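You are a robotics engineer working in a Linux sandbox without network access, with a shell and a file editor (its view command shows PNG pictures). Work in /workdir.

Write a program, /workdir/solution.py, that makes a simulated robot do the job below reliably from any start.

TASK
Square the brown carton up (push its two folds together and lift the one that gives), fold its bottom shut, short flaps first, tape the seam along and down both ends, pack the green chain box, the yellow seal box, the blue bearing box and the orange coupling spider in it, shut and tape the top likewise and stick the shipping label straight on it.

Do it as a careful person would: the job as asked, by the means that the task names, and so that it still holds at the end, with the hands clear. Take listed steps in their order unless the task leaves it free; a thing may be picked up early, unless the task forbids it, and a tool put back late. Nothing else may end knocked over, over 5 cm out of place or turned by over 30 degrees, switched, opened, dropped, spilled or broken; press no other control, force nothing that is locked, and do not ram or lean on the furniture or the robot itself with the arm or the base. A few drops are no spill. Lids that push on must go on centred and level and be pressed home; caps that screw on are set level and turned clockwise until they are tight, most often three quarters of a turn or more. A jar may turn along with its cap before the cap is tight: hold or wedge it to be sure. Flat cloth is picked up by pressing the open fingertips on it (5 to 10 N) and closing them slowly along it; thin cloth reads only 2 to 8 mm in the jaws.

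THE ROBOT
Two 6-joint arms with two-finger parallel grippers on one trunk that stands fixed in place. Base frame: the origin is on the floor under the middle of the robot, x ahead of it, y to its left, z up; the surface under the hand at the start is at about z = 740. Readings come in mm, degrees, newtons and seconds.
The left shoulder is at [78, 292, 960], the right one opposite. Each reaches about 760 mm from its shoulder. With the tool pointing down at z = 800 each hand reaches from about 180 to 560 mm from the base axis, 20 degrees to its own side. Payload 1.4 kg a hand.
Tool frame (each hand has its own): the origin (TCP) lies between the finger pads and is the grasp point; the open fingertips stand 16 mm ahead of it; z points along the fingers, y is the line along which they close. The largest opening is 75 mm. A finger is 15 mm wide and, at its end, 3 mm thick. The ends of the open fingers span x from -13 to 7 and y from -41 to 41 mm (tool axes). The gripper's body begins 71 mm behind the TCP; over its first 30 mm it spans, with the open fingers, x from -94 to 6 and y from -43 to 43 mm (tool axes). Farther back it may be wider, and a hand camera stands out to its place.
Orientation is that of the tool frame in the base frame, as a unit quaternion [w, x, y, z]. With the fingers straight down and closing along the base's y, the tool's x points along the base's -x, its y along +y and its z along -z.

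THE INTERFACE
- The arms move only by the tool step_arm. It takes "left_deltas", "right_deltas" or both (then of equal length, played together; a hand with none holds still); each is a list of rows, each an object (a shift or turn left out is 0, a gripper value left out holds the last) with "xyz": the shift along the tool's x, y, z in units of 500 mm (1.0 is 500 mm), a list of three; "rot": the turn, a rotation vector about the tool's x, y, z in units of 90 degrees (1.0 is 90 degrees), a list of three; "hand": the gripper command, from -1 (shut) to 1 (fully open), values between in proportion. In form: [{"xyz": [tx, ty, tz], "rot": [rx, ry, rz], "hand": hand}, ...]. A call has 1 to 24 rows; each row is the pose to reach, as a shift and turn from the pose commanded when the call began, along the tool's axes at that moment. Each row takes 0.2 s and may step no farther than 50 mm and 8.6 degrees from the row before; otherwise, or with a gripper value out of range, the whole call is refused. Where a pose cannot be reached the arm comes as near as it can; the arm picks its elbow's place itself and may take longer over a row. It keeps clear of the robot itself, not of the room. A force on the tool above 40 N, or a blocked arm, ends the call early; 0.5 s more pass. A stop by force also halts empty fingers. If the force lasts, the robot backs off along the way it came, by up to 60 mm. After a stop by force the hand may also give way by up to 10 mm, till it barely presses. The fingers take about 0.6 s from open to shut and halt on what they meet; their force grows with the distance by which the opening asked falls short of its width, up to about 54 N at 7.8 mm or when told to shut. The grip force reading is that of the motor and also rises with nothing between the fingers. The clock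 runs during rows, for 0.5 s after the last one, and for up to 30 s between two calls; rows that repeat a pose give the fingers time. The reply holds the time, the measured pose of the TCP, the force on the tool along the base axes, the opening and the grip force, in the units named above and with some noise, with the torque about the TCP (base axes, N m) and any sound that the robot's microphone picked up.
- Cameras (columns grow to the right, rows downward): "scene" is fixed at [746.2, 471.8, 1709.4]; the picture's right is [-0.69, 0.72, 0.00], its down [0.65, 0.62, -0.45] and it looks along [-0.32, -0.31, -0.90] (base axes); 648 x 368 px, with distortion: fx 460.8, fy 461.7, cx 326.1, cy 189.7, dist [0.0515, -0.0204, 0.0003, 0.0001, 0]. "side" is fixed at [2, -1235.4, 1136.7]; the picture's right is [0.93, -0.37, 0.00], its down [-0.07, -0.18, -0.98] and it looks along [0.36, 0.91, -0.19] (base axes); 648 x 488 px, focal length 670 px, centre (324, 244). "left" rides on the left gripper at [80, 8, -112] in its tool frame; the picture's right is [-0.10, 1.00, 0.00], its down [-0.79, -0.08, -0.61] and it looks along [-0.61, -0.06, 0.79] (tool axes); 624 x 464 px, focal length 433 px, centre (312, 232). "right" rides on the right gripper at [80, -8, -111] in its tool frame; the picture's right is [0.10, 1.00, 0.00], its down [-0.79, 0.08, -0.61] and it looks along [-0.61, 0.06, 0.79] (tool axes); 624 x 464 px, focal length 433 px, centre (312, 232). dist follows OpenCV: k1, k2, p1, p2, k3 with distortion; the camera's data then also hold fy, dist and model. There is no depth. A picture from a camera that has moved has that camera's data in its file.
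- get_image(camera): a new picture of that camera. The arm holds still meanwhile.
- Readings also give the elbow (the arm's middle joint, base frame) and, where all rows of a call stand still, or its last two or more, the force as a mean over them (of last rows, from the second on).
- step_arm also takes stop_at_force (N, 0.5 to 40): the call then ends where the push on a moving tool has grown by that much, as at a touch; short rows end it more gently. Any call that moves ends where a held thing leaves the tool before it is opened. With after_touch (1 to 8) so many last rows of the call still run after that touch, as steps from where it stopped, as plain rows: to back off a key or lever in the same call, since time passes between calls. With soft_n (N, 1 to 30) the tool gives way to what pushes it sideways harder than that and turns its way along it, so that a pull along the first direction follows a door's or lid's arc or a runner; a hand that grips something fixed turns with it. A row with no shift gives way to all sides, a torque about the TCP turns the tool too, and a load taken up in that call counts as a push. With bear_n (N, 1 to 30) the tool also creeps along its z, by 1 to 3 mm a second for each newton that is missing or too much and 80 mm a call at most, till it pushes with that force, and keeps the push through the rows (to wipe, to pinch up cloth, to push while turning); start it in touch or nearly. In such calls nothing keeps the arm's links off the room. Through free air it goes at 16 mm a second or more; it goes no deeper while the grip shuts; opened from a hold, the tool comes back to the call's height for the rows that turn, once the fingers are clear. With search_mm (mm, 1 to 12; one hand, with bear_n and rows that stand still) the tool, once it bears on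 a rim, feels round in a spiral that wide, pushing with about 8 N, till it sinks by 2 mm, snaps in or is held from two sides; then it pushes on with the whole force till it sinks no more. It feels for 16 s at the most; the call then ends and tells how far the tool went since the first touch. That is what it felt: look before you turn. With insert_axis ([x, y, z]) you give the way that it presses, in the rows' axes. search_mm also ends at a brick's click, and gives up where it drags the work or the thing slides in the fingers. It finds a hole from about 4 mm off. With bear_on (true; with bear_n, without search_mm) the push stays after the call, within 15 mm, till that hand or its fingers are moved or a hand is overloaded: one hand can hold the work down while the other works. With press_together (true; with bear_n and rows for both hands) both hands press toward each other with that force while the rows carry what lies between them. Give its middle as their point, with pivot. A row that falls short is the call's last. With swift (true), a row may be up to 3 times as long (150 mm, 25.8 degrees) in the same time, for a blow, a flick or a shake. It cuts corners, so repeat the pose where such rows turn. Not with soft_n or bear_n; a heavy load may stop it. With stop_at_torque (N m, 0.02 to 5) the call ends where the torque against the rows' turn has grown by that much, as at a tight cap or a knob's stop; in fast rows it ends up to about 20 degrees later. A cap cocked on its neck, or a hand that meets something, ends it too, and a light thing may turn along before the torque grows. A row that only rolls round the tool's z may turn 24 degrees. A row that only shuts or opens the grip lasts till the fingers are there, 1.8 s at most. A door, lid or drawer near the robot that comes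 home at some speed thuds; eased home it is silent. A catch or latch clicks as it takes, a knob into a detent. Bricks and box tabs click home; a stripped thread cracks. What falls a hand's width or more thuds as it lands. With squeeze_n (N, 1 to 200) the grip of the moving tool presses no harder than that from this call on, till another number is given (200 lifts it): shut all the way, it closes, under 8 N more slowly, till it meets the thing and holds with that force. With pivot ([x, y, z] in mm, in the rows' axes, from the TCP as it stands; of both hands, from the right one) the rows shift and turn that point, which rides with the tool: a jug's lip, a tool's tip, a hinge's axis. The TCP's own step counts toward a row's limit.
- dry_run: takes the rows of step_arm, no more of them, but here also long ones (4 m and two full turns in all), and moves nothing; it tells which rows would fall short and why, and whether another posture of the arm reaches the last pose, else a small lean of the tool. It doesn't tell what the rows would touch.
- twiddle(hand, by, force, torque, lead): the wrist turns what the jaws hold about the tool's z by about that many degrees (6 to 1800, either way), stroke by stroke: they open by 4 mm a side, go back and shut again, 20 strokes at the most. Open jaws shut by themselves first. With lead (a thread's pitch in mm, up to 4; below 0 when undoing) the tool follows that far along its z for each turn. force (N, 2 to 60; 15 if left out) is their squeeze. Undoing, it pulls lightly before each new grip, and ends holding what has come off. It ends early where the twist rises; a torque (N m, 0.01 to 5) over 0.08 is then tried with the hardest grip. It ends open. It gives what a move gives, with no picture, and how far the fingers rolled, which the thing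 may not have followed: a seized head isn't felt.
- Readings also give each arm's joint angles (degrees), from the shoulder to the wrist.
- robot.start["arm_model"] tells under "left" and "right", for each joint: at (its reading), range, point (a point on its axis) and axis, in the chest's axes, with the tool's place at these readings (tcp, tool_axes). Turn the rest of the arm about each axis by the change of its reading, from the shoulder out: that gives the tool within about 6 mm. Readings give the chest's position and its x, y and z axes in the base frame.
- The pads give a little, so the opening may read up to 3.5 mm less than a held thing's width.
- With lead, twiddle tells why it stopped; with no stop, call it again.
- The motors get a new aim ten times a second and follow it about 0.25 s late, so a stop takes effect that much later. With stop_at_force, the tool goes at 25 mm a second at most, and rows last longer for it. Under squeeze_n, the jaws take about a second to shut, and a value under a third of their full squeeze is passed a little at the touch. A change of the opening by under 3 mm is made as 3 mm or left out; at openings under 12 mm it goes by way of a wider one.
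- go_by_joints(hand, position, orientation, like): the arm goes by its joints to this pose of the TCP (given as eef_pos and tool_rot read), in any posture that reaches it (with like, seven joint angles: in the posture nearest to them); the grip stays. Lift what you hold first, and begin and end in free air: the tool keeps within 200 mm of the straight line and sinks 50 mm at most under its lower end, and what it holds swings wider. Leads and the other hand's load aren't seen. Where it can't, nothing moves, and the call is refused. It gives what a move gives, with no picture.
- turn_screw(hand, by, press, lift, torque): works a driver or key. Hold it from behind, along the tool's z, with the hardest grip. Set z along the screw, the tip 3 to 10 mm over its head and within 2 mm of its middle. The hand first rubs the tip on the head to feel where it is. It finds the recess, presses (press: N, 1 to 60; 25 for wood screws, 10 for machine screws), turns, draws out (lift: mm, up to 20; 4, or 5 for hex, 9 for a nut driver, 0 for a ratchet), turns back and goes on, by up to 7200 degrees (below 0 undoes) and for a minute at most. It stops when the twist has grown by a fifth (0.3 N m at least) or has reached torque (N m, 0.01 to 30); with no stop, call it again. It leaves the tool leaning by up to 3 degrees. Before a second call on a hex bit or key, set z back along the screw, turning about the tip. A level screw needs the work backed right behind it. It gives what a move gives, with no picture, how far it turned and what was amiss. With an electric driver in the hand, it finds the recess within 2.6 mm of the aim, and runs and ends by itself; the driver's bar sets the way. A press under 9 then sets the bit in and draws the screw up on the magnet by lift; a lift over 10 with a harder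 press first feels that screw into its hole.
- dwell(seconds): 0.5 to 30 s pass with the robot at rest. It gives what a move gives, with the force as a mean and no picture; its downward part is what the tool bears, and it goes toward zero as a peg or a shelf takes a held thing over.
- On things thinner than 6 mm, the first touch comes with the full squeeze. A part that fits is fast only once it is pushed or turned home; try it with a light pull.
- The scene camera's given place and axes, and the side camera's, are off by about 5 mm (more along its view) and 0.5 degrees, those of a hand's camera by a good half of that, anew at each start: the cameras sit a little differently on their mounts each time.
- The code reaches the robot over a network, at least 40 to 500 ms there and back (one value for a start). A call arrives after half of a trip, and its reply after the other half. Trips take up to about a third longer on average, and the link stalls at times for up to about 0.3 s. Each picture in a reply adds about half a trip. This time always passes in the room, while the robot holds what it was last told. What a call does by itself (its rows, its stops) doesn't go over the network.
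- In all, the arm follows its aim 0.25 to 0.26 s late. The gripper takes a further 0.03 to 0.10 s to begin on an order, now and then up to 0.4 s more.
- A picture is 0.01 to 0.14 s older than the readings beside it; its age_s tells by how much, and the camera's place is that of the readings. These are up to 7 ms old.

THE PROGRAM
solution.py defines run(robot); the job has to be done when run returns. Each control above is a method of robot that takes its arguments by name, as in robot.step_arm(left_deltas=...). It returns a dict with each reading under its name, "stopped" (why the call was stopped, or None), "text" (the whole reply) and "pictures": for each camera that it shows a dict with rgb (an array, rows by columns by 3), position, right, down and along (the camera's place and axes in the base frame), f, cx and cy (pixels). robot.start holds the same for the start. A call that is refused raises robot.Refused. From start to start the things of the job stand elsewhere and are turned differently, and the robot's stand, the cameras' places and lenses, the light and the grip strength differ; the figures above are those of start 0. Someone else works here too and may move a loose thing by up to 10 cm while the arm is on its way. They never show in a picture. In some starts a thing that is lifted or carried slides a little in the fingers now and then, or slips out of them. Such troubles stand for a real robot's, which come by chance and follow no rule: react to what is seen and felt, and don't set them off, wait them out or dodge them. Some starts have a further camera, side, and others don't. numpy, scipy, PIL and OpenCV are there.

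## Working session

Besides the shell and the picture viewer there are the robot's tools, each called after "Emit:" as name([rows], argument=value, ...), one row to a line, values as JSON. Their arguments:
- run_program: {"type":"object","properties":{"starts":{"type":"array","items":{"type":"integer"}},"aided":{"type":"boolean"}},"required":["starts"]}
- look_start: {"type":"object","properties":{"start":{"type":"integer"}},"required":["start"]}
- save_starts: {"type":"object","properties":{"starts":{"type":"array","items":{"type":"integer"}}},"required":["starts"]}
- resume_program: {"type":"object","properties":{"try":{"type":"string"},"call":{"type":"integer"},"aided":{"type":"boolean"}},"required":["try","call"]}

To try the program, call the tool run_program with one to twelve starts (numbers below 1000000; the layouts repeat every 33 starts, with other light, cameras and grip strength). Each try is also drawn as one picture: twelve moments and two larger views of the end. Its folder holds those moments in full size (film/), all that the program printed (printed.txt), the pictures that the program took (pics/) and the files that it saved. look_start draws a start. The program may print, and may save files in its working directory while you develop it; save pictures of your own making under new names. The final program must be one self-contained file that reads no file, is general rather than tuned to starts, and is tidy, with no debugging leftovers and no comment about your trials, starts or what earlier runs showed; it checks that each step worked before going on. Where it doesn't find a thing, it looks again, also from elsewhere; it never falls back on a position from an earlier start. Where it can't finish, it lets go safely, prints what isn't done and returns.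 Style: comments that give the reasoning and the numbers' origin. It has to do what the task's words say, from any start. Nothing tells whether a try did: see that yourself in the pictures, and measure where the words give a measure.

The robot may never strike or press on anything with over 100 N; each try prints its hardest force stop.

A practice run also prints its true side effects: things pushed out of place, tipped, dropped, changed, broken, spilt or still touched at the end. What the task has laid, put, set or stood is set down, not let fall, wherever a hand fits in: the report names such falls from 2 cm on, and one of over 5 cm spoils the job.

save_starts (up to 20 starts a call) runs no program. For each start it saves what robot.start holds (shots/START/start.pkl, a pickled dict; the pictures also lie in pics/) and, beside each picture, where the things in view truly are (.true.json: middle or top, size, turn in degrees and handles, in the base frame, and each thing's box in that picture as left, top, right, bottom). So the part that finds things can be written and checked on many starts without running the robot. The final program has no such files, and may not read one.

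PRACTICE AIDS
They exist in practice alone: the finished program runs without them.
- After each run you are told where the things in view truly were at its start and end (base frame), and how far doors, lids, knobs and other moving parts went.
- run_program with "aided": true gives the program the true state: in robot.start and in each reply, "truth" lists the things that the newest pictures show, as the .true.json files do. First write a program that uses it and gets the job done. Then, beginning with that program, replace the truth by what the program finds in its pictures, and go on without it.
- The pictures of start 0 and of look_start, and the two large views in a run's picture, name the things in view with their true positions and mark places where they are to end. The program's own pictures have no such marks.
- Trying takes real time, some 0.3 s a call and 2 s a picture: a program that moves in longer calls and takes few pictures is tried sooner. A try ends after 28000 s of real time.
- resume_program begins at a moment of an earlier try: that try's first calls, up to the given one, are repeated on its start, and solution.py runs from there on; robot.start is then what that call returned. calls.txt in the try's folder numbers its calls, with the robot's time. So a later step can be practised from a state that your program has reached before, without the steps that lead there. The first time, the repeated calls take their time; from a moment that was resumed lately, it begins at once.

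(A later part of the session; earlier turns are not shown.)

```bash
cd /workdir && cat src/a_base.py src/c_rig.py
```

```text
"""Erect a flat carton, tape its bottom, pack it, tape its top and label it.

The arms' readings are off by some degrees, so both arms are first calibrated on pictures of the flat carton. From
then on everything is found with the hand cameras, by fitting block models to the edges in their pictures. The joints
are soft: a push is made by commanding the hand beyond its aim by as much as the joints will give. The carton is
worked on at one spot that both hands reach, and is looked at after every step; JOB, at the end, lists the steps.

Lengths are in mm, angles in degrees, forces in N, all in the robot's base frame.
"""
import math
from itertools import islice

import cv2
import numpy as np
from scipy.optimize import least_squares
from scipy.spatial.transform import Rotation

X, Y, Z = np.eye(3)
TABLE = 740.0


class Trouble(Exception):
    """A step did not work and could not be made to."""


class Slipped(Trouble):
    """A held thing has left the fingers."""


# ------------------------------------------------------------------------------------------------------------- geometry

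def vec(*numbers):
    return np.array(numbers, float)


def unit(v):
    v = np.asarray(v, float)
    return v / np.linalg.norm(v, axis=-1, keepdims=True)


def norm(v):
    return np.linalg.norm(v, axis=-1)


def sin(degrees):
    return np.sin(np.radians(degrees))


def cos(degrees):
    return np.cos(np.radians(degrees))


def wrap(degrees, period=360):
    return (degrees + period / 2) % period - period / 2


def heading(degrees):
    return vec(cos(degrees), sin(degrees), 0)


def bearing(v):
    return math.degrees(math.atan2(v[1], v[0]))


def turn(rotvec):
    """Matrix of a rotation vector given in degrees."""
    return Rotation.from_rotvec(np.radians(rotvec)).as_matrix()


def rotvec(R):
    return np.degrees(Rotation.from_matrix(R).as_rotvec())


def frame(z, x=None, y=None):
    """Axes (as columns) with this z and with x or y as near to the given one as can be."""
    z = unit(z)
    if x is None:
        x = np.cross(y, z)
    x = unit(x - z * (x @ z))
    return np.column_stack([x, np.cross(z, x), z])


class Box:
    """An obstacle: middle, half sizes and axes."""

    def __init__(self, middle, half, axes=np.eye(3)):
        self.middle, self.half, self.axes = vec(*middle), vec(*half), axes

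    def distance(self, points):
        d = np.abs((points - self.middle) @ self.axes) - self.half
        return norm(np.maximum(d, 0)) + np.minimum(d.max(-1), 0)


# --------------------------------------------------------------------------------------------------------------- motion

REST = vec(-10, -30, 75, 80, 90, 0)     # a posture high up and out of the other arm's way
# Detours keep off the joints' ends, and off the stretched elbow, where straight steps of the tool go astray.
FREE_RANGE = RANGE + vec((8, -8), (8, -8), (28, -10), (8, -8), (8, -8), (8, -8))
# The robot's own stand, as the side camera shows it.
PLATE, MAST = Box((0, 0, 790), (143, 480, 80)), Box((-60, 0, 1200), (55, 55, 400))


class Aim:
    """Where a hand is to be, its opening, and the forces that it is to exert there as (point, force)."""

    def __init__(self, p, R, opening=None, pushes=()):
        self.p, self.R, self.opening, self.pushes = p, R, opening, list(pushes)
        self.tip = p + R @ FINGERTIP


def at_tip(tip, R, opening=None, force=None):
    return Aim(tip - R @ FINGERTIP, R, opening, [] if force is None else [(tip, force)])


def tool(towards, lean=0.0, roll=0.0):
    """Tool axes with the fingers down and the camera on the side `towards`. A lean swings the fingertips to that
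    side, and a roll swings them to its left."""
    return turn(Z * towards) @ turn(Y * -lean) @ vec(X, -Y, -Z) @ turn(X * roll)


class Rig:
    """Both arms: their readings, straight moves, and planned moves that keep clear of things."""

    def __init__(self, robot):
        self.robot = robot
        self.left, self.right = self.arms = Arm('left'), Arm('right')
        self.fixtures = [PLATE, MAST]
        self.bench = self.carton = self.gun = self.feeder = None
        self.things, self.heard, self.doubts = [], [], []
        self.random = np.random.default_rng(0)
        self.read(robot.start)
        for arm in self.arms:
            arm.aim = arm.read_pose

    def other(self, arm):
        return self.right if arm is self.left else self.left

    def read(self, reply):
        """Take both arms' readings and the sounds from a reply."""
        for arm in self.arms:
            arm.reading = vec(*reply[arm.name + '_joint angles'])[JOINTS]
            w, x, y, z = reply[arm.name + '_tool_rot']
            arm.read_pose = vec(*reply[arm.name + '_eef_pos']), Rotation.from_quat([x, y, z, w]).as_matrix()
            arm.force = vec(*reply[arm.name + '_force'])
            arm.opening = reply[arm.name + '_grip_width']
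        if reply.get('heard'):
            self.heard.append(str(reply['heard']))
        return reply

    def hears(self, sound):
        return sum(heard.count(sound) for heard in self.heard)

    def anchor(self, arm):
        """Rows count from the commanded pose. A stop sets that to a measured one, which is then known only to
        within the arm's sag; a move by joints to where the hand is makes it exact again."""
        p, R = arm.read_pose
        x, y, z, w = Rotation.from_matrix(R).as_quat()
        try:
            self.read(self.robot.go_by_joints(hand=arm.name, position=p.tolist(), orientation=[w, x, y, z],
                                              like=np.insert(arm.reading, 2, 0).tolist()))
            arm.aim, arm.adrift = (p, R), False
        except self.robot.Refused:
            pass

    def command(self, arm, aim):
        """The pose to ask for, so that the soft arm truly gets to the aim and pushes as told."""
        q, spare = arm.ik(aim.p, aim.R)
        if spare < -12:
            raise Trouble(f'the {arm.name} hand cannot reach {np.round(aim.p)}')
        give = sum((arm.give(q, point, force) for point, force in aim.pushes), np.zeros(6))
        return arm.chain(np.clip(q + give + arm.trim - arm.offset, RANGE[:, 0] + 1, RANGE[:, 1] - 1)) + (aim.opening,)

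    def move(self, aims, step=25.0, hold=0, **options):
        """Straight moves through each hand's aims, in step with each other. True if nothing stopped them."""
        aims = {arm: way if isinstance(way, list) else [way] for arm, way in aims.items()}
        return self.play({arm: [self.command(arm, aim) for aim in way] for arm, way in aims.items()},
                         step, hold, **options)

    def play(self, poses, step=25.0, hold=0, **options):
        """Cut commanded poses into rows of `step` mm at most (8 degrees per 40 mm) and send them."""
        rows, last = {arm: [] for arm in poses}, {arm: arm.aim for arm in poses}
        for stage in zip(*poses.values()):
            legs = {arm: (*last[arm], p - last[arm][0], rotvec(last[arm][1].T @ R), opening)
                    for arm, (p, R, opening) in zip(poses, stage)}
            count = max(1, *(math.ceil(max(norm(leg[2]) / step, norm(leg[3]) / min(8, step / 2)))
                             for leg in legs.values()))
            for arm, (p, R, shift, spin, opening) in legs.items():
                rows[arm] += [(p + shift * k / count, R @ turn(spin * k / count), opening)
                              for k in range(1, count + 1)]
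                last[arm] = rows[arm][-1][:2]
        for way in rows.values():
            way += way[-1:] * hold
        for first in range(0, len(next(iter(rows.values()))), 24):
            deltas = {}
            for arm, way in rows.items():
                p0, R0 = arm.aim
                deltas[arm.name + '_deltas'] = [
                    {'xyz': ((p - p0) @ R0 / 500).tolist(), 'rot': (rotvec(R0.T @ R) / 90).tolist(),
                     **({} if opening is None else {'hand': float(np.clip(opening / 37.5 - 1, -1, 1))})}
                    for p, R, opening in way[first:first + 24]]
                arm.aim = way[first:first + 24][-1][:2]
            idle = {arm: arm.read_pose for arm in self.arms if arm not in rows}
            reply = self.read(self.robot.step_arm(**deltas, **options))
            short = any('out of reach' in key for key in reply)
            # A stop makes both hands' measured poses the commanded ones; a row that falls short ends the call.
            for arm in self.arms if reply['stopped'] else rows if short else ():
                arm.aim, arm.adrift = idle.get(arm, arm.read_pose), True
            for arm in self.arms:
                reported = f'({arm.name} hand): the held thing left' in (reply['stopped'] or '')
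                if arm.held and (reported or arm.opening < arm.held.kind.width - 12):
                    arm.held.pose[:2] = arm.balls(arm.q)[0][-len(arm.load):, :2].mean(0)
                    raise Slipped(f'the {self.release(arm).name} slipped out of the fingers')
            if reply['stopped'] or short:
                return False
        return True

    def settle(self, aims, within=1.2, tries=4):
        """Trim out what gravity and the joints' friction leave between free hands and their aims."""
        for _ in range(tries):
            off = [arm for arm, aim in aims.items() if norm(aim.tip - arm.tip) > within and arm.force[2] < 12]
            if not off:
                break
            for arm in off:
                arm.trim = np.clip(arm.trim + 0.9 * (arm.ik(aims[arm].p, aims[arm].R)[0] - arm.q), -4, 4)
            self.move({arm: aims[arm] for arm in off}, hold=1)

    def correct(self, arm, error):
        """Trim a hand's later moves by this shift."""
        p, R = arm.pose
        arm.trim = arm.trim + arm.ik(p + error, R)[0] - arm.ik(p, R)[0]

    def release(self, arm):
        thing, arm.held, arm.load = arm.held, None, np.zeros((0, 4))
        return thing

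    def grip(self, arm, opening, **options):
        return self.play({arm: [(*arm.aim, opening)]}, hold=3, **options)

    def shift(self, shifts, step=25.0, **options):
        """Move hands by so much from where they are commanded."""
        return self.play({arm: [(arm.aim[0] + d, arm.aim[1], None)] for arm, d in shifts.items()}, step, **options)

    def relax(self, *arms):
        """Take the push out of hands that press on something, leaving them where they are."""
        self.play({arm: [(*arm.read_pose, None)] for arm in arms}, step=15)

    def wait(self, seconds):
        self.read(self.robot.dwell(seconds=seconds))

    def boxes(self, ignore=()):
        ignore = [*ignore, self.left.held, self.right.held]
        return self.fixtures + [box for thing in self.things if thing not in ignore for box in thing.boxes()]

    def room(self, ways, ignore=()):
        """Over all the hands' aims: the least joint travel to spare, and the least gap to what is not to be touched."""
        postures = {arm: arm.ik(vec(*(aim.p for aim in way)), vec(*(aim.R for aim in way)))
                    for arm, way in ways.items()}
        spare = min(spare.min() for _, spare in postures.values())
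        if spare < -12:
            return spare, spare
        return spare, min(self.clearance(arm, postures[arm][0], max(aim.opening or 0 for aim in way), ignore,
                                         postures.get(self.other(arm), [REST])[0], low=True).min()
                          for arm, way in ways.items())

    def clearance(self, arm, q, opening=None, ignore=(), partner=None, low=False):
        """Least gap between the arm in postures q and the table, the things, the fixtures and the other arm.
        With `low`, the fingers and their load are meant to be at the table."""
        centres, radii = arm.balls(q, opening)
        gap = (centres[..., 2] - TABLE - radii)[..., HAND_BODY if low else slice(None)].min(-1)
        for box in self.boxes(ignore):
            gap = np.minimum(gap, (box.distance(centres[..., 2:, :]) - radii[2:]).min(-1))
        other = self.other(arm)
        theirs, their_radii = other.balls(other.q if partner is None else partner)
        squared = ((centres ** 2).sum(-1)[..., None] + (theirs ** 2).sum(-1)[..., None, :]
                   - 2 * centres @ np.swapaxes(theirs, -1, -2))
        # The robot itself keeps its hands 20 mm from its plate and its links 50 from the other arm.
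        gap = np.minimum(gap, (PLATE.distance(centres[..., HAND_BODY, :]) - radii[HAND_BODY] - 20).min(-1))
        wider = np.maximum(*np.ix_(*(50 * (np.arange(len(sizes)) < 10) for sizes in (radii, their_radii))))
        gap = np.minimum(gap, (np.sqrt(np.maximum(squared, 0)) - radii[:, None] - their_radii - wider).min((-1, -2)))
        own = norm(centres[..., 12:, None, :] - centres[..., None, :4, :]) - radii[12:, None] - radii[:4]
        return np.minimum(gap, own.min((-1, -2)))

    def route(self, arm, goal, opening, margin=25.0):
        """Corners of a way through joint space; the margin shrinks toward ends that have less."""
        start = arm.q
        ends = self.clearance(arm, np.array([start, goal]), opening)
        t = np.linspace(0, 1, 14)[:, None]

        def free(corners):
            q = corners[:, :-1, None] + t * np.diff(corners, axis=1)[:, :, None]
            q = q.reshape(len(corners), -1, 6)
            p = arm.fk(q)[0]
            need = np.minimum(margin, np.minimum(ends[0] - 3 + 0.15 * norm(p - p[:, :1]),
                                                 ends[1] - 3 + 0.15 * norm(p - p[:, -1:])))
            return (self.clearance(arm, q, opening) >= need).all(1)

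        def best_near(way, spread):
            corners = np.repeat(way, 150 // len(way), 0)
            noise = self.random.normal(0, spread, (150, 1, 6)) + self.random.normal(0, spread / 2, corners[:, 2:].shape)
            corners[:, 1:-1] = np.clip(corners[:, 1:-1] + noise, *FREE_RANGE.T)
            good = corners[free(corners)]
            # What is carried is kept low, where a slip does it no harm.
            cost = np.abs(np.diff(good, axis=1)).max(-1).sum(-1) + bool(arm.held) * arm.fk(good)[0][..., 2].max(-1)
            return good[cost.argmin()] if len(good) else None

        if free(np.linspace(start, goal, 3)[None])[0]:
            return [goal]
        for spread, count in ((10, 1), (8, 2), (20, 1), (15, 2), (30, 1), (25, 2), (40, 2), (25, 3), (40, 3)):
            straight = np.linspace(start, goal, count + 2)
            way = best_near(straight[None], spread)
            if way is not None:
                for _ in range(2 * bool(arm.held)):
                    shorter = best_near(np.linspace(way, straight, 6), 3)
                    way = way if shorter is None else shorter
                return list(way[1:])
        return None

    def go(self, arm, goal, opening=None):
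        """Bring a hand through free air to an aim or a posture."""
        if arm.tip[2] < TABLE + 25:
            self.shift({arm: 50 * Z}, 12)
        arm.trim, step = np.zeros(6), 30 if len(arm.load) else 42
        if isinstance(goal, Aim):
            opening, final = goal.opening, self.command(arm, goal)
            goal = arm.ik(goal.p, goal.R)[0]
        else:
            final = arm.chain(goal - arm.offset) + (opening,)
        for _ in range(3):
            if arm.adrift:
                self.anchor(arm)
            corners = self.route(arm, goal, max(arm.opening, opening or 0))
            if corners is None:
                raise Trouble(f'no free way for the {arm.name} arm')
            poses, q = [], arm.q
            for corner in corners:
                p, R = arm.fk(np.linspace(q, corner, 20))
                length = max(norm(np.diff(p, axis=0)).sum() / step,
                             norm(rotvec(np.swapaxes(R[:-1], 1, 2) @ R[1:])).sum() * 6 / step)
                for posture in np.linspace(q, corner, math.ceil(length * 1.1) + 1)[1:]:
                    poses.append(arm.chain(posture - arm.offset) + (opening,))
                q = corner
            if self.play({arm: poses[:-1] + [final]}, step=48, hold=1):
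                return
        raise Trouble(f'the {arm.name} arm was stopped on its way')
```

```bash
cd /workdir && cat src/d_eyes.py
```

```text
# ------------------------------------------------------------------------------------------------------------- pictures

WIDTH, HEIGHT, FOCAL = 624, 464, 433.0
CENTRE = vec(311.5, 231.5)
WOBBLE = vec(1, 1, 1, 0.2, 0.2, 0.2)    # what a calibrated camera still errs from picture to picture
RANGING = vec(0, 0, 8, 0, 0, 0)         # and its distance from a thing, which only a near one of known size reveals
# What the left hand's own open fingers and body hide in its picture; the right hand's is the mirror image.
OWN_HAND = [[(195, 183), (208, 200), (206, 440), (0, 464), (10, 380), (150, 235)],
            [(424, 163), (416, 175), (440, 372), (624, 372), (624, 330), (520, 245)],
            [(318, 380), (624, 365), (624, 464), (206, 464), (206, 440), (318, 432)]]


def open_view(arm):
    """The pixels of a hand's picture that its own fingers leave free."""
    hidden = np.zeros((HEIGHT, WIDTH), np.uint8)
    for corners in OWN_HAND:
        cv2.fillPoly(hidden, [np.int32(corners)], 1)
    return cv2.dilate(hidden, np.ones((25, 25), np.uint8))[:, ::arm.side] == 0


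def project(camera, points):
    """Pixels and depths of points for one camera or a stack of cameras."""
    place, axes = camera
    v = (points - place[..., None, :]) @ axes
    return CENTRE + FOCAL * v[..., :2] / np.maximum(v[..., 2:], 1), v[..., 2]


def lookup(mask, pixels):
    """A mask's values at pixels; False outside the picture."""
    u, v = np.round(np.moveaxis(pixels, -1, 0)).astype(int)
    inside = (u >= 0) & (u < WIDTH) & (v >= 0) & (v < HEIGHT)
    return inside & mask[np.clip(v, 0, HEIGHT - 1), np.clip(u, 0, WIDTH - 1)]


def behind_balls(eye, points, centres, radii):
    """Which points are hidden from the eye (or eyes) by any of the balls."""
    sight = points - eye[..., None, :]
    to_ball = centres - eye[..., None, :]
    along = unit(sight) @ np.swapaxes(to_ball, -1, -2)
    miss = (to_ball ** 2).sum(-1)[..., None, :] - along ** 2
    return ((miss < radii ** 2) & (along > 0) & (along < norm(sight)[..., None])).any(-1)


class Shot:
    """A hand camera's picture, the joint readings at which it was taken, and balls round the other arm then."""

    def __init__(self, arm, reading, rgb, hiding):
        self.arm, self.reading, self.hiding = arm, reading, hiding
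        self.clear = open_view(arm)
        self.wobble = np.zeros(6)
        # Logarithms make edges equally strong in light and shade; differences of them give the hue.
        r, g, b = np.moveaxis(np.log(cv2.GaussianBlur(np.float32(rgb), (0, 0), 0.8) + 10), -1, 0)
        self.tones = np.dstack([(r + 2 * g + b) / 4, 2.5 * (r - g), 2 * (g - b)])
        self.soft = cv2.GaussianBlur(self.tones, (0, 0), 1.5)

    @property
    def camera(self):
        return self.arm.camera(self.reading + self.arm.offset, self.arm.mount + self.wobble)

    @property
    def hues(self):
        """Tones against the bench top's, which takes the camera's colour cast out, and the glare: how much lighter
        a place is than its wider surroundings."""
        around = cv2.medianBlur(np.uint8(self.tones[::4, ::4, 0] * 45), 61) / np.float32(45)
        glare = self.tones[..., 0] - cv2.resize(around, (WIDTH, HEIGHT))
        return np.dstack([np.float32(self.tones - self.arm.bench_tone), glare])

    def shows(self, points, camera):
        return lookup(self.clear, project(camera, points)[0]) & ~behind_balls(camera[0], points, *self.hiding)

    def sample(self, image, pixels):
        flat = np.float32(pixels).reshape(len(pixels), -1, 2)
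        values = cv2.remap(image, flat, None, cv2.INTER_LINEAR, borderMode=cv2.BORDER_REPLICATE)
        return values.reshape(*pixels.shape[:-1], -1)


def rays(camera, pixels):
    return unit(np.concatenate([(pixels - CENTRE) / FOCAL, np.ones((*pixels.shape[:-1], 1))], -1)) @ camera[1].T


class Blocks:
    """A thing's shape as blocks, each given as (middle, axes, half sizes)."""

    def __init__(self, blocks):
        self.middle, self.axes, self.half = (np.array(part, float) for part in zip(*blocks))

    def place(self, index, local):
        return self.middle[index] + np.einsum('nij,nj->ni', self.axes[index], local * self.half[index])

    def cast(self, eye, directions):
        """For each ray the block that it meets first (-1: none), the distance and the face's normal."""
        origin = np.einsum('bij,bi->bj', self.axes, eye - self.middle)
        way = np.einsum('bij,ni->nbj', self.axes, directions) + 1e-9
        near = (-np.sign(way) * self.half - origin) / way
        far = (np.sign(way) * self.half - origin) / way
        depth = np.where((near.max(-1) < far.min(-1)) & (near.max(-1) > 0), near.max(-1), np.inf)
        first, n = depth.argmin(1), np.arange(len(directions))
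        face = near[n, first].argmax(-1)
        normal = -self.axes[first, :, face] * np.sign(way[n, first, face])[:, None]
        return np.where(np.isfinite(depth[n, first]), first, -1), depth[n, first], normal

    def edges(self, shot, camera, spacing):
        """Points on the edges that the shot should show: block, place in it, and the outward normal in the picture."""
        index, local, along = [], [], []
        for b, half in enumerate(self.half):
            eye = (camera[0] - self.middle[b]) @ self.axes[b]
            for k, i, j in ((0, 1, 2), (1, 2, 0), (2, 0, 1)):
                count = int(2 * half[k] / spacing)
                for si, sj in ((1, 1), (1, -1), (-1, 1), (-1, -1)):
                    faces = int(si * eye[i] > half[i]) + int(sj * eye[j] > half[j])
                    # A board's narrow side hardly differs from its face, so only its outline counts.
                    if count and (faces == 1 or faces == 2 and half.min() > 5):
                        points = np.zeros((count, 3))
                        points[:, k], points[:, i], points[:, j] = (np.arange(count) * 2 + 1) / count - 1, si, sj
                        index += [b] * count
                        local += list(points)
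                        along += [self.axes[b, :, k]] * count
        index, local = np.array(index), np.array(local)
        points = self.place(index, local)
        pixels = project(camera, points)[0]
        normal = unit(project(camera, points + along)[0] - pixels + 1e-9) @ vec([0, 1], [-1, 0])
        normal *= np.sign(((pixels - project(camera, self.middle[index])[0]) * normal).sum(1) + 1e-9)[:, None]
        inner, outer = (self.cast(camera[0], rays(camera, pixels + s * normal)) for s in (-0.7, 2.5))
        distinct = (outer[0] < 0) | (outer[1] > norm(points - camera[0]) + 12) | ((inner[2] * outer[2]).sum(1) < 0.7)
        unhidden = (inner[1] > norm(points - camera[0]) - 8) & (outer[1] > norm(points - camera[0]) - 8)
        keep = distinct & unhidden & shot.shows(points, camera)
        return index[keep], local[keep], normal[keep]


def find_edges(shot, pixels, normals, reach):
    """The strongest edge within `reach` pixels along each normal: its offset and its strength."""
    steps = np.arange(-reach - 1, reach + 2)
    sideways = normals @ vec([0, 1], [-1, 0])
    grid = (pixels[:, None, None] + steps[:, None, None] * normals[:, None, None]
            + vec(-2, 0, 2)[:, None] * sideways[:, None, None])
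    profile = shot.sample(shot.tones, grid).mean(2)
    slope = norm(profile[:, 2:] - profile[:, :-2]) * lookup(shot.clear, grid[:, 1:-1, 1])
    peak = np.zeros_like(slope)
    peak[:, 1:-1] = slope[:, 1:-1] * (slope[:, 1:-1] >= np.maximum(slope[:, 2:], slope[:, :-2]))
    best = (np.sqrt(np.minimum(peak, 0.5)) * np.exp(-0.5 * (steps[1:-1] / reach) ** 2)).argmax(1).clip(1, 2 * reach - 1)
    before, at, after = (slope[np.arange(len(best)), best + k] for k in (-1, 0, 1))
    fraction = np.clip((after - before) / (2 * np.maximum(2 * at - before - after, 1e-6)), -0.5, 0.5)
    return best - reach + fraction, peak[np.arange(len(best)), best]


def fit(shots, thing, unknowns, reaches=(12, 8, 5, 3, 3), spacing=7.0, keep=True):
    """Adjust the unknowns till the thing's edges lie on those in the shots.

    Each unknown is (array, spread): the array is changed in place, and held to its first value with that
    spread. Returns the share of the expected edge points that were found within 1.5 pixels or 1.3 mm."""
    slots = [(array, k) for array, spread in unknowns for k in np.flatnonzero(np.broadcast_to(spread, array.shape))]
    spreads = np.concatenate([np.broadcast_to(spread, array.shape).ravel() for array, spread in unknowns])
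    spreads = spreads[spreads > 0]
    prior = vec(*(array[k] for array, k in slots))

    def misses(values):
        for (array, k), value in zip(slots, values):
            array[k] = value
        blocks = Blocks(thing.blocks())
        return np.concatenate([(project(shot.camera, blocks.place(index, local))[0] * normal).sum(1) - target
                               for shot, index, local, normal, target in matches])

    values = prior.copy()
    for reach in reaches:
        blocks, matches, strength, within = Blocks(thing.blocks()), [], [], []
        for shot in shots:
            camera = shot.camera
            index, local, normal = blocks.edges(shot, camera, spacing)
            if len(index):
                pixels, depth = project(camera, blocks.place(index, local))
                offset, found = find_edges(shot, pixels, normal, reach)
                matches.append((shot, index, local, normal, (pixels * normal).sum(1) + offset))
                strength.append(found)
                within.append(np.clip(1.3 * FOCAL / depth, 1.5, 3))
        if not matches:
            return 0.0
        # Grain alone gives slopes of about 0.03. Points along one edge err together, so each counts a quarter.
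        trust = 0.25 * np.clip((np.concatenate(strength) - 0.03) / 0.1, 0, 1)
        miss = misses(values)
        slopes = np.column_stack([misses(values + step) - miss for step in np.eye(len(values)) * 0.01]) / 0.01
        change = np.zeros(len(values))
        for scale in np.geomspace(reach, max(1, reach / 4), 8):
            weight = trust / (1 + ((miss + slopes @ change) / scale) ** 2) ** 2
            change = -np.linalg.solve(slopes.T @ (slopes * weight[:, None]) + np.diag(spreads ** -2.0),
                                      slopes.T @ (weight * miss) + (values - prior) / spreads ** 2)
        values = values + change
        miss = misses(values)
    if not keep:
        misses(prior)
    return np.mean((np.abs(miss) < np.concatenate(within)) & (trust > 0.05))


def contrast(shots, thing, shifts, spacing):
    """For each shift of a thing the sum of the contrasts across its edges in the shots, and the number of points."""
    blocks, total, count = Blocks(thing.blocks()), np.zeros(len(shifts)), 0
    for shot in shots:
        index, local, normal = blocks.edges(shot, shot.camera, spacing)
        if len(index):
            pixels = project(shot.camera, (blocks.place(index, local) + shifts[:, None]).reshape(-1, 3))[0]
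            pixels = pixels.reshape(len(shifts), -1, 2)
            step = norm(shot.sample(shot.soft, pixels + 2.5 * normal) - shot.sample(shot.soft, pixels - 2.5 * normal))
            total += (np.sqrt(np.minimum(step, 0.8)) * lookup(shot.clear, pixels)).sum(1)
            count += len(index)
    return total, count


def search(shots, thing, span, yaws, step=3.0, spacing=9.0):
    """Try shifts of up to `span` mm and these turns on a thing; leave it where its edges meet the most contrast."""
    pose = thing.pose
    steps = np.arange(-span, span + 1, step)
    shifts = np.stack(np.meshgrid(steps, steps, [0]), -1).reshape(-1, 3)
    first, best = pose.copy(), (-1, pose.copy())
    for yaw in yaws:
        pose[2] = first[2] + yaw
        total, count = contrast(shots, thing, shifts, spacing)
        if total.max() / (count + 10) > best[0]:
            best = total.max() / (count + 10), np.r_[first[:2] + shifts[total.argmax(), :2], pose[2:]]
    pose[:] = best[1]
    return best[0]


def sweep(shots, thing, angles, k, values):
    """Try these values for one of a thing's angles and leave it at the best; an edge on plain card counts against."""
    scores = []
    for angles[k] in values:
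        total, count = contrast(shots, thing, np.zeros((1, 3)), 7.0)
        scores.append(total[0] - 0.3 * count)
    angles[k] = values[np.argmax(scores)]


def viewpoints(rig, arm, points, distance, lowest=50, side=None, count=30000):
    """Postures from which the hand's camera sees the points, and which of them each one shows."""
    random, middle = rig.random, points.mean(0)
    up = random.uniform(lowest, min(90, lowest + 50), count)
    round_ = random.uniform(-180, 180, count) if side is None else random.normal(side, 15, count)
    back = np.column_stack([cos(up) * cos(round_), cos(up) * sin(round_), sin(up)])
    right = unit(np.cross(back, random.normal(size=(count, 3))))
    # The free part of the picture is its upper half, so the camera aims 12 degrees under the middle.
    axes = np.stack([right, np.cross(right, back), -back], -1) @ turn(X * -12)
    place, own_axes = arm.camera(arm.q)
    p, R = arm.pose
    tool = axes @ own_axes.T @ R
    eye = middle + back * random.uniform(*distance, (count, 1))
    q, spare = arm.ik(eye - tool @ (R.T @ (place - p)), tool)
    q = q[spare > 8][:500]
    q = q[rig.clearance(arm, q, 75) > 30]
    cameras = arm.camera(q)
    in_view = lookup(open_view(arm), project(cameras, points)[0])
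    return q, in_view & ~behind_balls(cameras[0], points, *rig.other(arm).screen)


def snap(rig, arm):
    rgb = rig.robot.get_image(camera=arm.name)['pictures'][arm.name]['rgb']
    return Shot(arm, arm.reading, rgb, rig.other(arm).screen)


def look(rig, arm, points, distance=(300, 480), lowest=50, side=None, facing=None, unlike=()):
    """A picture of the points from a posture that shows most of them and is not far away. It may be wanted from
    a `side`, square to a face that is `facing` some way, or from elsewhere than the shots `unlike`."""
    for widen in (0, 60, 150):
        q, seen = viewpoints(rig, arm, points, (distance[0], distance[1] + widen), lowest - widen / 6, side)
        views, worth = unit(arm.camera(q)[0] - points.mean(0)), seen.mean(1)
        if facing is not None:
            worth = worth * np.minimum(views @ facing * 2, 1)
        for shot in unlike:
            worth = worth * np.clip(norm(views - unit(shot.camera[0] - points.mean(0))) * 2, 0.3, 1)
        for best in np.argsort(np.abs(q - arm.q).max(1) / 600 - worth)[:3]:
            if rig.route(arm, q[best], 75) is not None:
                rig.go(arm, q[best], 75)
                return snap(rig, arm)
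    raise Trouble(f'the {arm.name} camera finds no view')


def patch(middle, half, yaw=0.0, count=5):
    """A level grid of points."""
    steps = np.linspace(-1, 1, count)
    return vec(*(middle + a * half[0] * heading(yaw) + b * half[1] * heading(yaw + 90) for a in steps for b in steps))


class Plan:
    """A level grid on which pictures are laid together, as if seen from straight above."""

    def __init__(self, low, high, cell):
        self.cell = cell
        self.xy = np.stack(np.meshgrid(*(np.arange(a, b, cell) for a, b in zip(low, high)), indexing='ij'), -1)

    def lay(self, shots, z, colour):
        """For each shot and cell: 1 where that colour is seen at height z, 0 where another is, NaN if unseen."""
        points = np.dstack([self.xy, np.full(self.xy.shape[:2], z)])
        layers = []
        for shot in shots:
            camera = shot.camera
            pixels = project(camera, points.reshape(-1, 3))[0].reshape(self.xy.shape)
            seen = lookup(shot.clear, pixels)
            seen[seen] = ~behind_balls(camera[0], points[seen], *shot.hiding)
            layers.append(np.where(seen, colour(*np.moveaxis(shot.sample(shot.hues, pixels), -1, 0)), np.nan))
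        return np.array(layers)

    def share(self, shots, z, colour):
        layers = self.lay(shots, z, colour)
        return np.nansum(layers, 0) / np.maximum(np.isfinite(layers).sum(0), 1)

    def match(self, parts, yaws, size, allowed=True):
        """Yields the poses at which outlines fit best, each unlike those before it, with their scores. Each part is
        (share map, test of points in the thing's axes); a score is the share inside less that in a band round it."""
        steps = np.arange(-int(size / self.cell), int(size / self.cell) + 1) * self.cell
        grid, scores = np.stack(np.meshgrid(steps, steps, indexing='ij'), -1), np.zeros((len(yaws), *self.xy.shape[:2]))
        for score, yaw in zip(scores, yaws):
            for share, outline in parts:
                inside = np.uint8(outline(*np.moveaxis(grid @ turn(Z * yaw)[:2, :2], -1, 0)))
                band = cv2.dilate(inside, np.ones((9, 9), np.uint8)) - inside
                kernel = np.float32(inside / inside.sum() - band / band.sum()) / len(parts)
                score += cv2.filter2D(np.float32(share), -1, kernel, borderType=cv2.BORDER_CONSTANT) * allowed
        while True:
            k, *cell = np.unravel_index(scores.argmax(), scores.shape)
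            yield scores.max(), np.append(self.xy[tuple(cell)], yaws[k])
            alike = np.abs(wrap(yaws - yaws[k])) < (50 if np.ptp(yaws) > 180 else 180)
            scores[alike[:, None, None] & (norm(self.xy - self.xy[tuple(cell)]) < 35)] = 0
```

```bash
cd /workdir && cat src/e_things.py src/o_job.py
```

```text
# --------------------------------------------------------------------------------------------------------------- things

# The carton as measured in pictures: inside sizes, board, hinge heights above its middle, flaps.
LONG, SHORT, BOARD = 210.0, 150.0, 3.4
HINGE = {LONG: 50.5, SHORT: 46.5}
FLAP, SLOT = 74.5, 3.5


def carton_blocks(middle, axes, opened, flaps):
    """Walls and flaps of a carton. Its x runs along the long walls and its z through the tube; `opened` is the
    angle between its walls, and `flaps` holds the angles of the four flaps at +z, then of those at -z."""
    corners = [s * LONG / 2 * X + t * SHORT / 2 * heading(opened) for s, t in ((-1, -1), (1, -1), (1, 1), (-1, 1))]
    walls, leaves = [], [[], []]
    for k, length in enumerate((LONG, SHORT, LONG, SHORT)):
        a, b = corners[k], corners[(k + 1) % 4]
        along = (b - a) / length
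        out = vec(along[1], -along[0], 0)
        centre = (a + b) / 2 + out * BOARD / 2
        walls.append((centre, vec(along, out, Z).T, (length / 2, BOARD / 2, HINGE[length])))
        for end, up in enumerate((Z, -Z)):
            angle = flaps[4 * end + k]
            way, face = cos(angle) * up - sin(angle) * out, cos(angle) * out + sin(angle) * up
            leaves[end].append((centre + up * HINGE[length] + way * FLAP / 2, vec(along, face, way).T,
                                (length / 2 - SLOT, BOARD / 2, FLAP / 2)))
    return [(middle + axes @ c, axes @ R, half) for c, R, half in walls + leaves[0] + leaves[1]]


class Carton:
    """The carton at pose (x, y, yaw). `attitude` holds its axes at yaw 0; its z points to its bottom flaps.
    It starts flat, with its walls 2 degrees apart, as the folds do not shut quite."""

    name = 'carton'

    def __init__(self, pose, attitude=vec(X, Z, -Y).T, opened=2.0, flaps=(0,) * 8):
        self.pose, self.attitude, self.opened, self.flaps = vec(*pose), attitude, vec(opened), vec(*flaps)

    def moved(self, pose):
        return Carton(pose, self.attitude, self.opened[0], self.flaps)

    @property
    def axes(self):
        return turn(Z * self.pose[2]) @ self.attitude

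    def blocks(self):
        blocks = carton_blocks(vec(*self.pose[:2], 0), self.axes, self.opened[0], self.flaps)
        rise = TABLE - min(middle[2] - np.abs(axes[2]) @ half for middle, axes, half in blocks)
        return [(middle + Z * rise, axes, half) for middle, axes, half in blocks]

    @property
    def middle(self):
        return np.mean([wall[0] for wall in self.blocks()[:4]], 0)

    def corners(self):
        signs = vec(*((a, b, c) for a in (-1, 1) for b in (-1, 1) for c in (-1, 1)))
        return np.concatenate([middle + signs * half @ axes.T for middle, axes, half in self.blocks()])

    def boxes(self):
        local = self.corners() @ self.axes
        return [Box(self.axes @ (local.max(0) + local.min(0)) / 2, np.ptp(local, axis=0) / 2, self.axes)]

    def points(self):
        return self.corners()[::3]

    def wall(self, towards):
        """The wall that faces most nearly that way: its number, its middle and its outward normal."""
        walls = self.blocks()[:4]
        k = int(np.argmax([axes[:, 1] @ towards for _, axes, _ in walls]))
        return k, walls[k][0], walls[k][1][:, 1]

    def flap(self, towards):
        """That wall's upper flap on the standing carton: its number, its hinge's middle and the way inward."""
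        k, middle, out = self.wall(towards)
        return k + 4 * (self.axes[2, 2] < 0), middle + Z * HINGE[(LONG, SHORT)[k % 2]], -out

    def lengthwise(self, near):
        """The heading of its length, of the two the one nearer to `near`."""
        return near + wrap(bearing(self.axes[:, 0]) - near, 180)


def rectangle(length, width, x=0.0, y=0.0):
    return lambda u, v: (np.abs(u - x) < length / 2) & (np.abs(v - y) < width / 2)


# Colours as tests on (lightness, redness, yellowness, glare); limits from pictures in many lights.
COLOURS = {
    'brown': lambda light, red, yellow, _: (np.abs(red) < 0.3) & (yellow > -0.3) & (yellow < 0.45),
    'card': lambda light, red, yellow, _: (np.abs(red + 0.05) < 0.25) & (yellow > 0.09) & (yellow < 0.45),
    'green': lambda light, red, yellow, _: (red < -0.9) & (yellow > -0.4),
    'yellow': lambda light, red, yellow, _: (yellow > 0.5) & (red < 0.1),
    'blue': lambda light, red, yellow, _: (red < -0.8) & (yellow < -0.75),
    'orange': lambda light, red, yellow, _: (red > 0.35) & (yellow > 0.2),
    'red': lambda light, red, yellow, _: (red > 0.6) & (yellow < 0.15),
    'white': lambda light, red, yellow, _: (light > 0.1) & (red < -0.25) & (red > -0.9) & (yellow < -0.1),
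    'grey': lambda light, red, yellow, _: (light < 0.05) & (red < -0.35) & (red > -1.1) & (yellow < -0.25),
}
GLOSSY = ('yellow', 'orange')


def glossy(colour):
    """Gloss washes yellow and orange out in about half of the views from above, but then they outshine the bench."""
    return lambda *tones: COLOURS[colour](*tones) | (tones[3] > 0.12) & (tones[1] > -0.75) & (colour in GLOSSY)


# The goods: colour, length, width, height.
GOODS = {'green chain box': ('green', 100, 50, 24), 'yellow seal box': ('yellow', 88, 48, 30),
         'blue bearing box': ('blue', 55, 55, 20), 'orange coupling spider': ('orange', 54, 52, 18)}
LABEL_LENGTH, LABEL_WIDTH, LABEL_HEIGHT = 114.0, 76.0, 75.0
# The tape gun's x runs along its handle toward the roller, from the roll's middle; it lies on its steel plate.
HANDLE_Y, HANDLE_HEIGHT = -26.0, 28.0
ROLLER, ROLLER_RADIUS, GUN_WEIGHT = vec(108, -60, 29), 12.0, 4.1


def disc(radius):
    return lambda u, v: np.hypot(u, v) < radius


class Kind:
    """What a loose thing looks like.

    parts: its blocks as (x, y, turn, length, width, foot, top); marks: its coloured patches as (colour, height,
    outline); period: the turn after which it looks the same; bulk: boxes round it as (x, y, length, width, top);
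    width and squeeze: how thick it is where it is gripped, and how hard."""

    def __init__(self, parts, marks, period, bulk, width=0, squeeze=0):
        self.parts, self.marks, self.period, self.bulk = parts, marks, period, bulk
        self.width, self.squeeze = width, squeeze


def good_kind(colour, length, width, height):
    """The spider is three crossed bars; the other goods are plain boxes, which a light grip does not crush."""
    bulk = [(0, 0, length, width, height)]
    if colour == 'orange':
        legs = [(0, 0, angle, length, 10.2, 0, height) for angle in (0, 60, 120)]
        return Kind(legs, [(colour, height - 4, disc(24))], 60, bulk, 48, 10)
    return Kind([(0, 0, 0, length, width, 0, height)], [(colour, height - 4, rectangle(length, width))],
                90 if length == width else 180, bulk, width, 12)


KINDS = {name: good_kind(*good) for name, good in GOODS.items()}
KINDS['tape gun'] = Kind(
    [(-122, HANDLE_Y, 0, 125, 18, 12, 44)] + [(0, 0, angle, 108, 19, 5, 52) for angle in range(0, 180, 20)]
    + [(*ROLLER[:2], angle, 23, 7.6, 5, 53) for angle in range(0, 180, 36)],
    [('red', 38, rectangle(125, 24, -122, HANDLE_Y)), ('red', 52, disc(37))], 360,
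    [(-122, HANDLE_Y, 126, 22, 45), (-8, 0, 128, 110, 58), (75, -45, 94, 60, 54)], 23, 200)
# The feeder's origin is its label's middle, and its x runs from the label's free end to the stuck one.
KINDS['label feeder'] = Kind(
    [(27, 0, 0, 108, 116, 0, 74), (-31, 0, 0, 8, 98, 71, 74), (0, 0, 0, LABEL_LENGTH, LABEL_WIDTH, 74.8, 75.2)],
    [('white', 75, rectangle(LABEL_LENGTH, LABEL_WIDTH)),
     ('grey', 74, lambda u, v: rectangle(108, 116, 27)(u, v) & ~rectangle(LABEL_LENGTH, LABEL_WIDTH)(u, v))], 360,
    [(12, 0, 138, 116, 76)])
KINDS['label'] = Kind([(0, 0, 0, LABEL_LENGTH, LABEL_WIDTH, 0, 0.4)],
                      [('white', 0, rectangle(LABEL_LENGTH, LABEL_WIDTH))], 180,
                      [(0, 0, LABEL_LENGTH, LABEL_WIDTH, 0.4)])


class Thing:
    """A loose thing at pose (x, y, yaw) on a level `ground`; `home` is the pose from which it was first taken."""

    def __init__(self, name, ground=TABLE):
        self.name, self.ground, self.pose, self.home = name, ground, vec(0, 0, 0), None

    @property
    def kind(self):
        return KINDS[self.name]

    @property
    def axes(self):
        return turn(Z * self.pose[2])

    def point(self, x=0.0, y=0.0, z=0.0):
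        return vec(*self.pose[:2], self.ground) + self.axes @ vec(x, y, z)

    def blocks(self):
        return [(self.point(x, y, (foot + top) / 2), turn(Z * (self.pose[2] + angle)),
                 (length / 2, width / 2, (top - foot) / 2))
                for x, y, angle, length, width, foot, top in self.kind.parts]

    def boxes(self):
        return [Box(self.point(x, y, top / 2), (length / 2, width / 2, top / 2), self.axes)
                for x, y, length, width, top in self.kind.bulk]

    def points(self):
        """Points spread over its top, for a camera to aim at."""
        return np.concatenate([patch(box.middle + Z * box.half[2], box.half, self.pose[2], 3) for box in self.boxes()])

    def suggest(self, shots, plan, allowed):
        """Poses at which its colours fit well, each with its score. Glare misleads, so what rests on it counts half."""
        yaws = self.pose[2] + np.arange(-self.kind.period / 2, self.kind.period / 2, 6)
        size = max(norm(vec(abs(x) + length / 2, abs(y) + width / 2)) for x, y, length, width, _ in self.kind.bulk)
        for weight, test in ((1, COLOURS.get), (0.5, glossy))[:1 + (self.kind.marks[0][0] in GLOSSY)]:
            marks = [(plan.share(shots, self.ground + height, test(colour)), outline)
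                     for colour, height, outline in self.kind.marks]
            for score, pose in islice(plan.match(marks, yaws, size + 5 * plan.cell, allowed), 4):
                if score > 0.06:
                    yield weight * score, pose

    def pin(self, shot, pose):
        """Refine a pose on the edges in a shot; returns the share of edges found, and the new pose."""
        self.pose[:], swing, wobble = pose, 30 if self.kind.period < 180 else 12, shot.wobble.copy()
        search([shot], self, 27.5, np.arange(-swing, swing + 1, 3), 2.5, 6.0)
        share = fit([shot], self, [(self.pose, vec(5, 5, 4)), (shot.wobble, RANGING)], (8, 5, 3, 3), 4.0)
        shot.wobble[:] = wobble
        return share, self.pose.copy()

    def locate(self, shots, plan, allowed):
        """Find it in the shots: its colours suggest places, and its edges decide. Chance alone puts about 45 % of
        them on some edge, and that is what those out of view count. If it is not found, it keeps its pose."""
        found = [(0, self.pose.copy())]
        for score, self.pose[:] in list(self.suggest(shots, plan, allowed)):
            pose, seen = self.pose.copy(), {shot: shot.shows(self.points(), shot.camera).mean() for shot in shots}
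            views = sorted((shot for shot in shots if seen[shot] > 0.6),
                           key=lambda shot: norm(shot.camera[0] - self.point()))
            pins = {shot: self.pin(shot, pose) for shot in views[:3]}
            edges = sum(0.45 + (pins[shot][0] - 0.45) * seen[shot] for shot in pins) / max(len(pins), 1)
            pose = np.median([pinned for _, pinned in pins.values()] + [pose] * (len(pins) != 1), 0)
            if edges + 0.3 * score > 0.68 and allowed.flat[norm(plan.xy - pose[:2]).argmin()]:
                found.append((edges + 0.6 * score, pose))
        self.pose[:] = max(found, key=lambda place: place[0])[1]
        return len(found) > 1


# -------------------------------------------------------------------------------------------------------------- the job

def put_gun_back(rig, carton):
    """Return the gun to where it first lay, or as near to it as the carton leaves room."""
    arm, gun = rig.right, rig.gun
    rig.go(rig.left, REST)
    grasps = carrying_grasps()
    homes = gun.home + vec(*((x, y, 0) for y in (0, -15, -30) for x in (0, -15, 15)))
    rooms = np.array([np.minimum(ease(rig, arm, gun, homes, grasp), 6) for grasp in grasps])
    best = rooms.max(0).argmax()
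    grasps = [grasp for grasp, room in zip(grasps, rooms[:, best]) if room > rooms.max() - 4]
    for _ in range(6):
        find(rig, arm, gun)
        if norm(gun.pose[:2] - gun.home[:2]) < 40 and abs(wrap(gun.pose[2] - gun.home[2])) < 15:
            return
        both = usable(rig, arm, gun, grasps)
        if not both:
            set_aside(rig, arm, gun, carrying_grasps(), [], grasps)
        elif pick(rig, arm, gun, both[0]):
            put(rig, arm, homes[best])
    raise Trouble('the tape gun could not be put back')


def closing(end):
    """The steps that shut and tape the end which is up."""
    return [(f'turn the carton for its {end} short flaps', lambda rig, carton: turn_to(rig, carton, 90)),
            (f'fold the {end} short flaps', fold_short_flaps),
            (f'turn the carton for its {end} long flaps', lambda rig, carton: turn_to(rig, carton, SEAM)),
            (f'fold the {end} long flaps', fold_long_flaps),
            (f'tape the {end} seam', tape_seam)]


JOB = [('clear the work spot', clear_the_way),
       ('slide the flat carton to it', slide_flat),
       ('square the carton up', square_up),
       ('stand it bottom up', lambda rig, carton: stand(rig, carton, 1)),
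       *closing('bottom'),
       ('stand it on its bottom', lambda rig, carton: stand(rig, carton, -1)),
       ('pack the goods', pack),
       *closing('top'),
       ('turn the carton for the label', turn_for_label),
       ('stick the label on', stick_label),
       ('put the tape gun back', put_gun_back)]


def withdraw(rig):
    """Lift both hands off the work, set down what they carry where it was taken, and bring them to rest."""
    rig.relax(*rig.arms)
    for arm in rig.arms:
        try:
            rig.shift({arm: Z * np.clip(RIM + 40 - arm.tip[2], 0, 160)}, 12)
            if arm.held:
                put(rig, arm, arm.held.pose.copy())
        except (Trouble, rig.robot.Refused) as trouble:
            print(f'While letting go: {trouble}.')
    for arm in rig.arms:
        try:
            rig.go(arm, REST)
        except (Trouble, rig.robot.Refused) as trouble:
            print(f'While letting go: {trouble}.')


def take_stock(rig, carton):
    """Look at everything anew."""
    shots = [shot for arm in rig.arms if not len(arm.load) for shot in overview(rig, arm)]
    for thing in rig.things[1:]:
        thing.locate(shots, BENCH, vacant(rig, BENCH, thing) & (norm(BENCH.xy - thing.pose[:2]) < 150))
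    loose = (carton.axes[2, 2] ** 2 > 0.5) * (carton.flaps != 90)
    watch(rig, carton, opened=3, flaps=upper_flaps(carton, 12, 12) * loose)


def attempt(rig, step):
    """Do a step. Each one starts from what is seen, so after trouble it can be begun anew."""
    for tries_left in (2, 1, 0):
        try:
            if tries_left < 2:
                withdraw(rig)
                take_stock(rig, rig.carton)
            return step(rig, rig.carton)
        except (Trouble, rig.robot.Refused) as trouble:
            if not tries_left:
                raise
            print(f'Trying again: {trouble}.')


def run(robot):
    rig, to_do = Rig(robot), list(JOB)
    try:
        survey(rig)
        while to_do:
            attempt(rig, to_do[0][1])
            to_do.pop(0)
    except Exception as trouble:    # whatever ends the job early, the hands must still let go
        print(f'Stopped: {trouble}. Not done: ' + '; '.join(name for name, _ in to_do) + '.')
    withdraw(rig)
    for doubt in rig.doubts:
        print(f'Not confirmed: {doubt}.')
```

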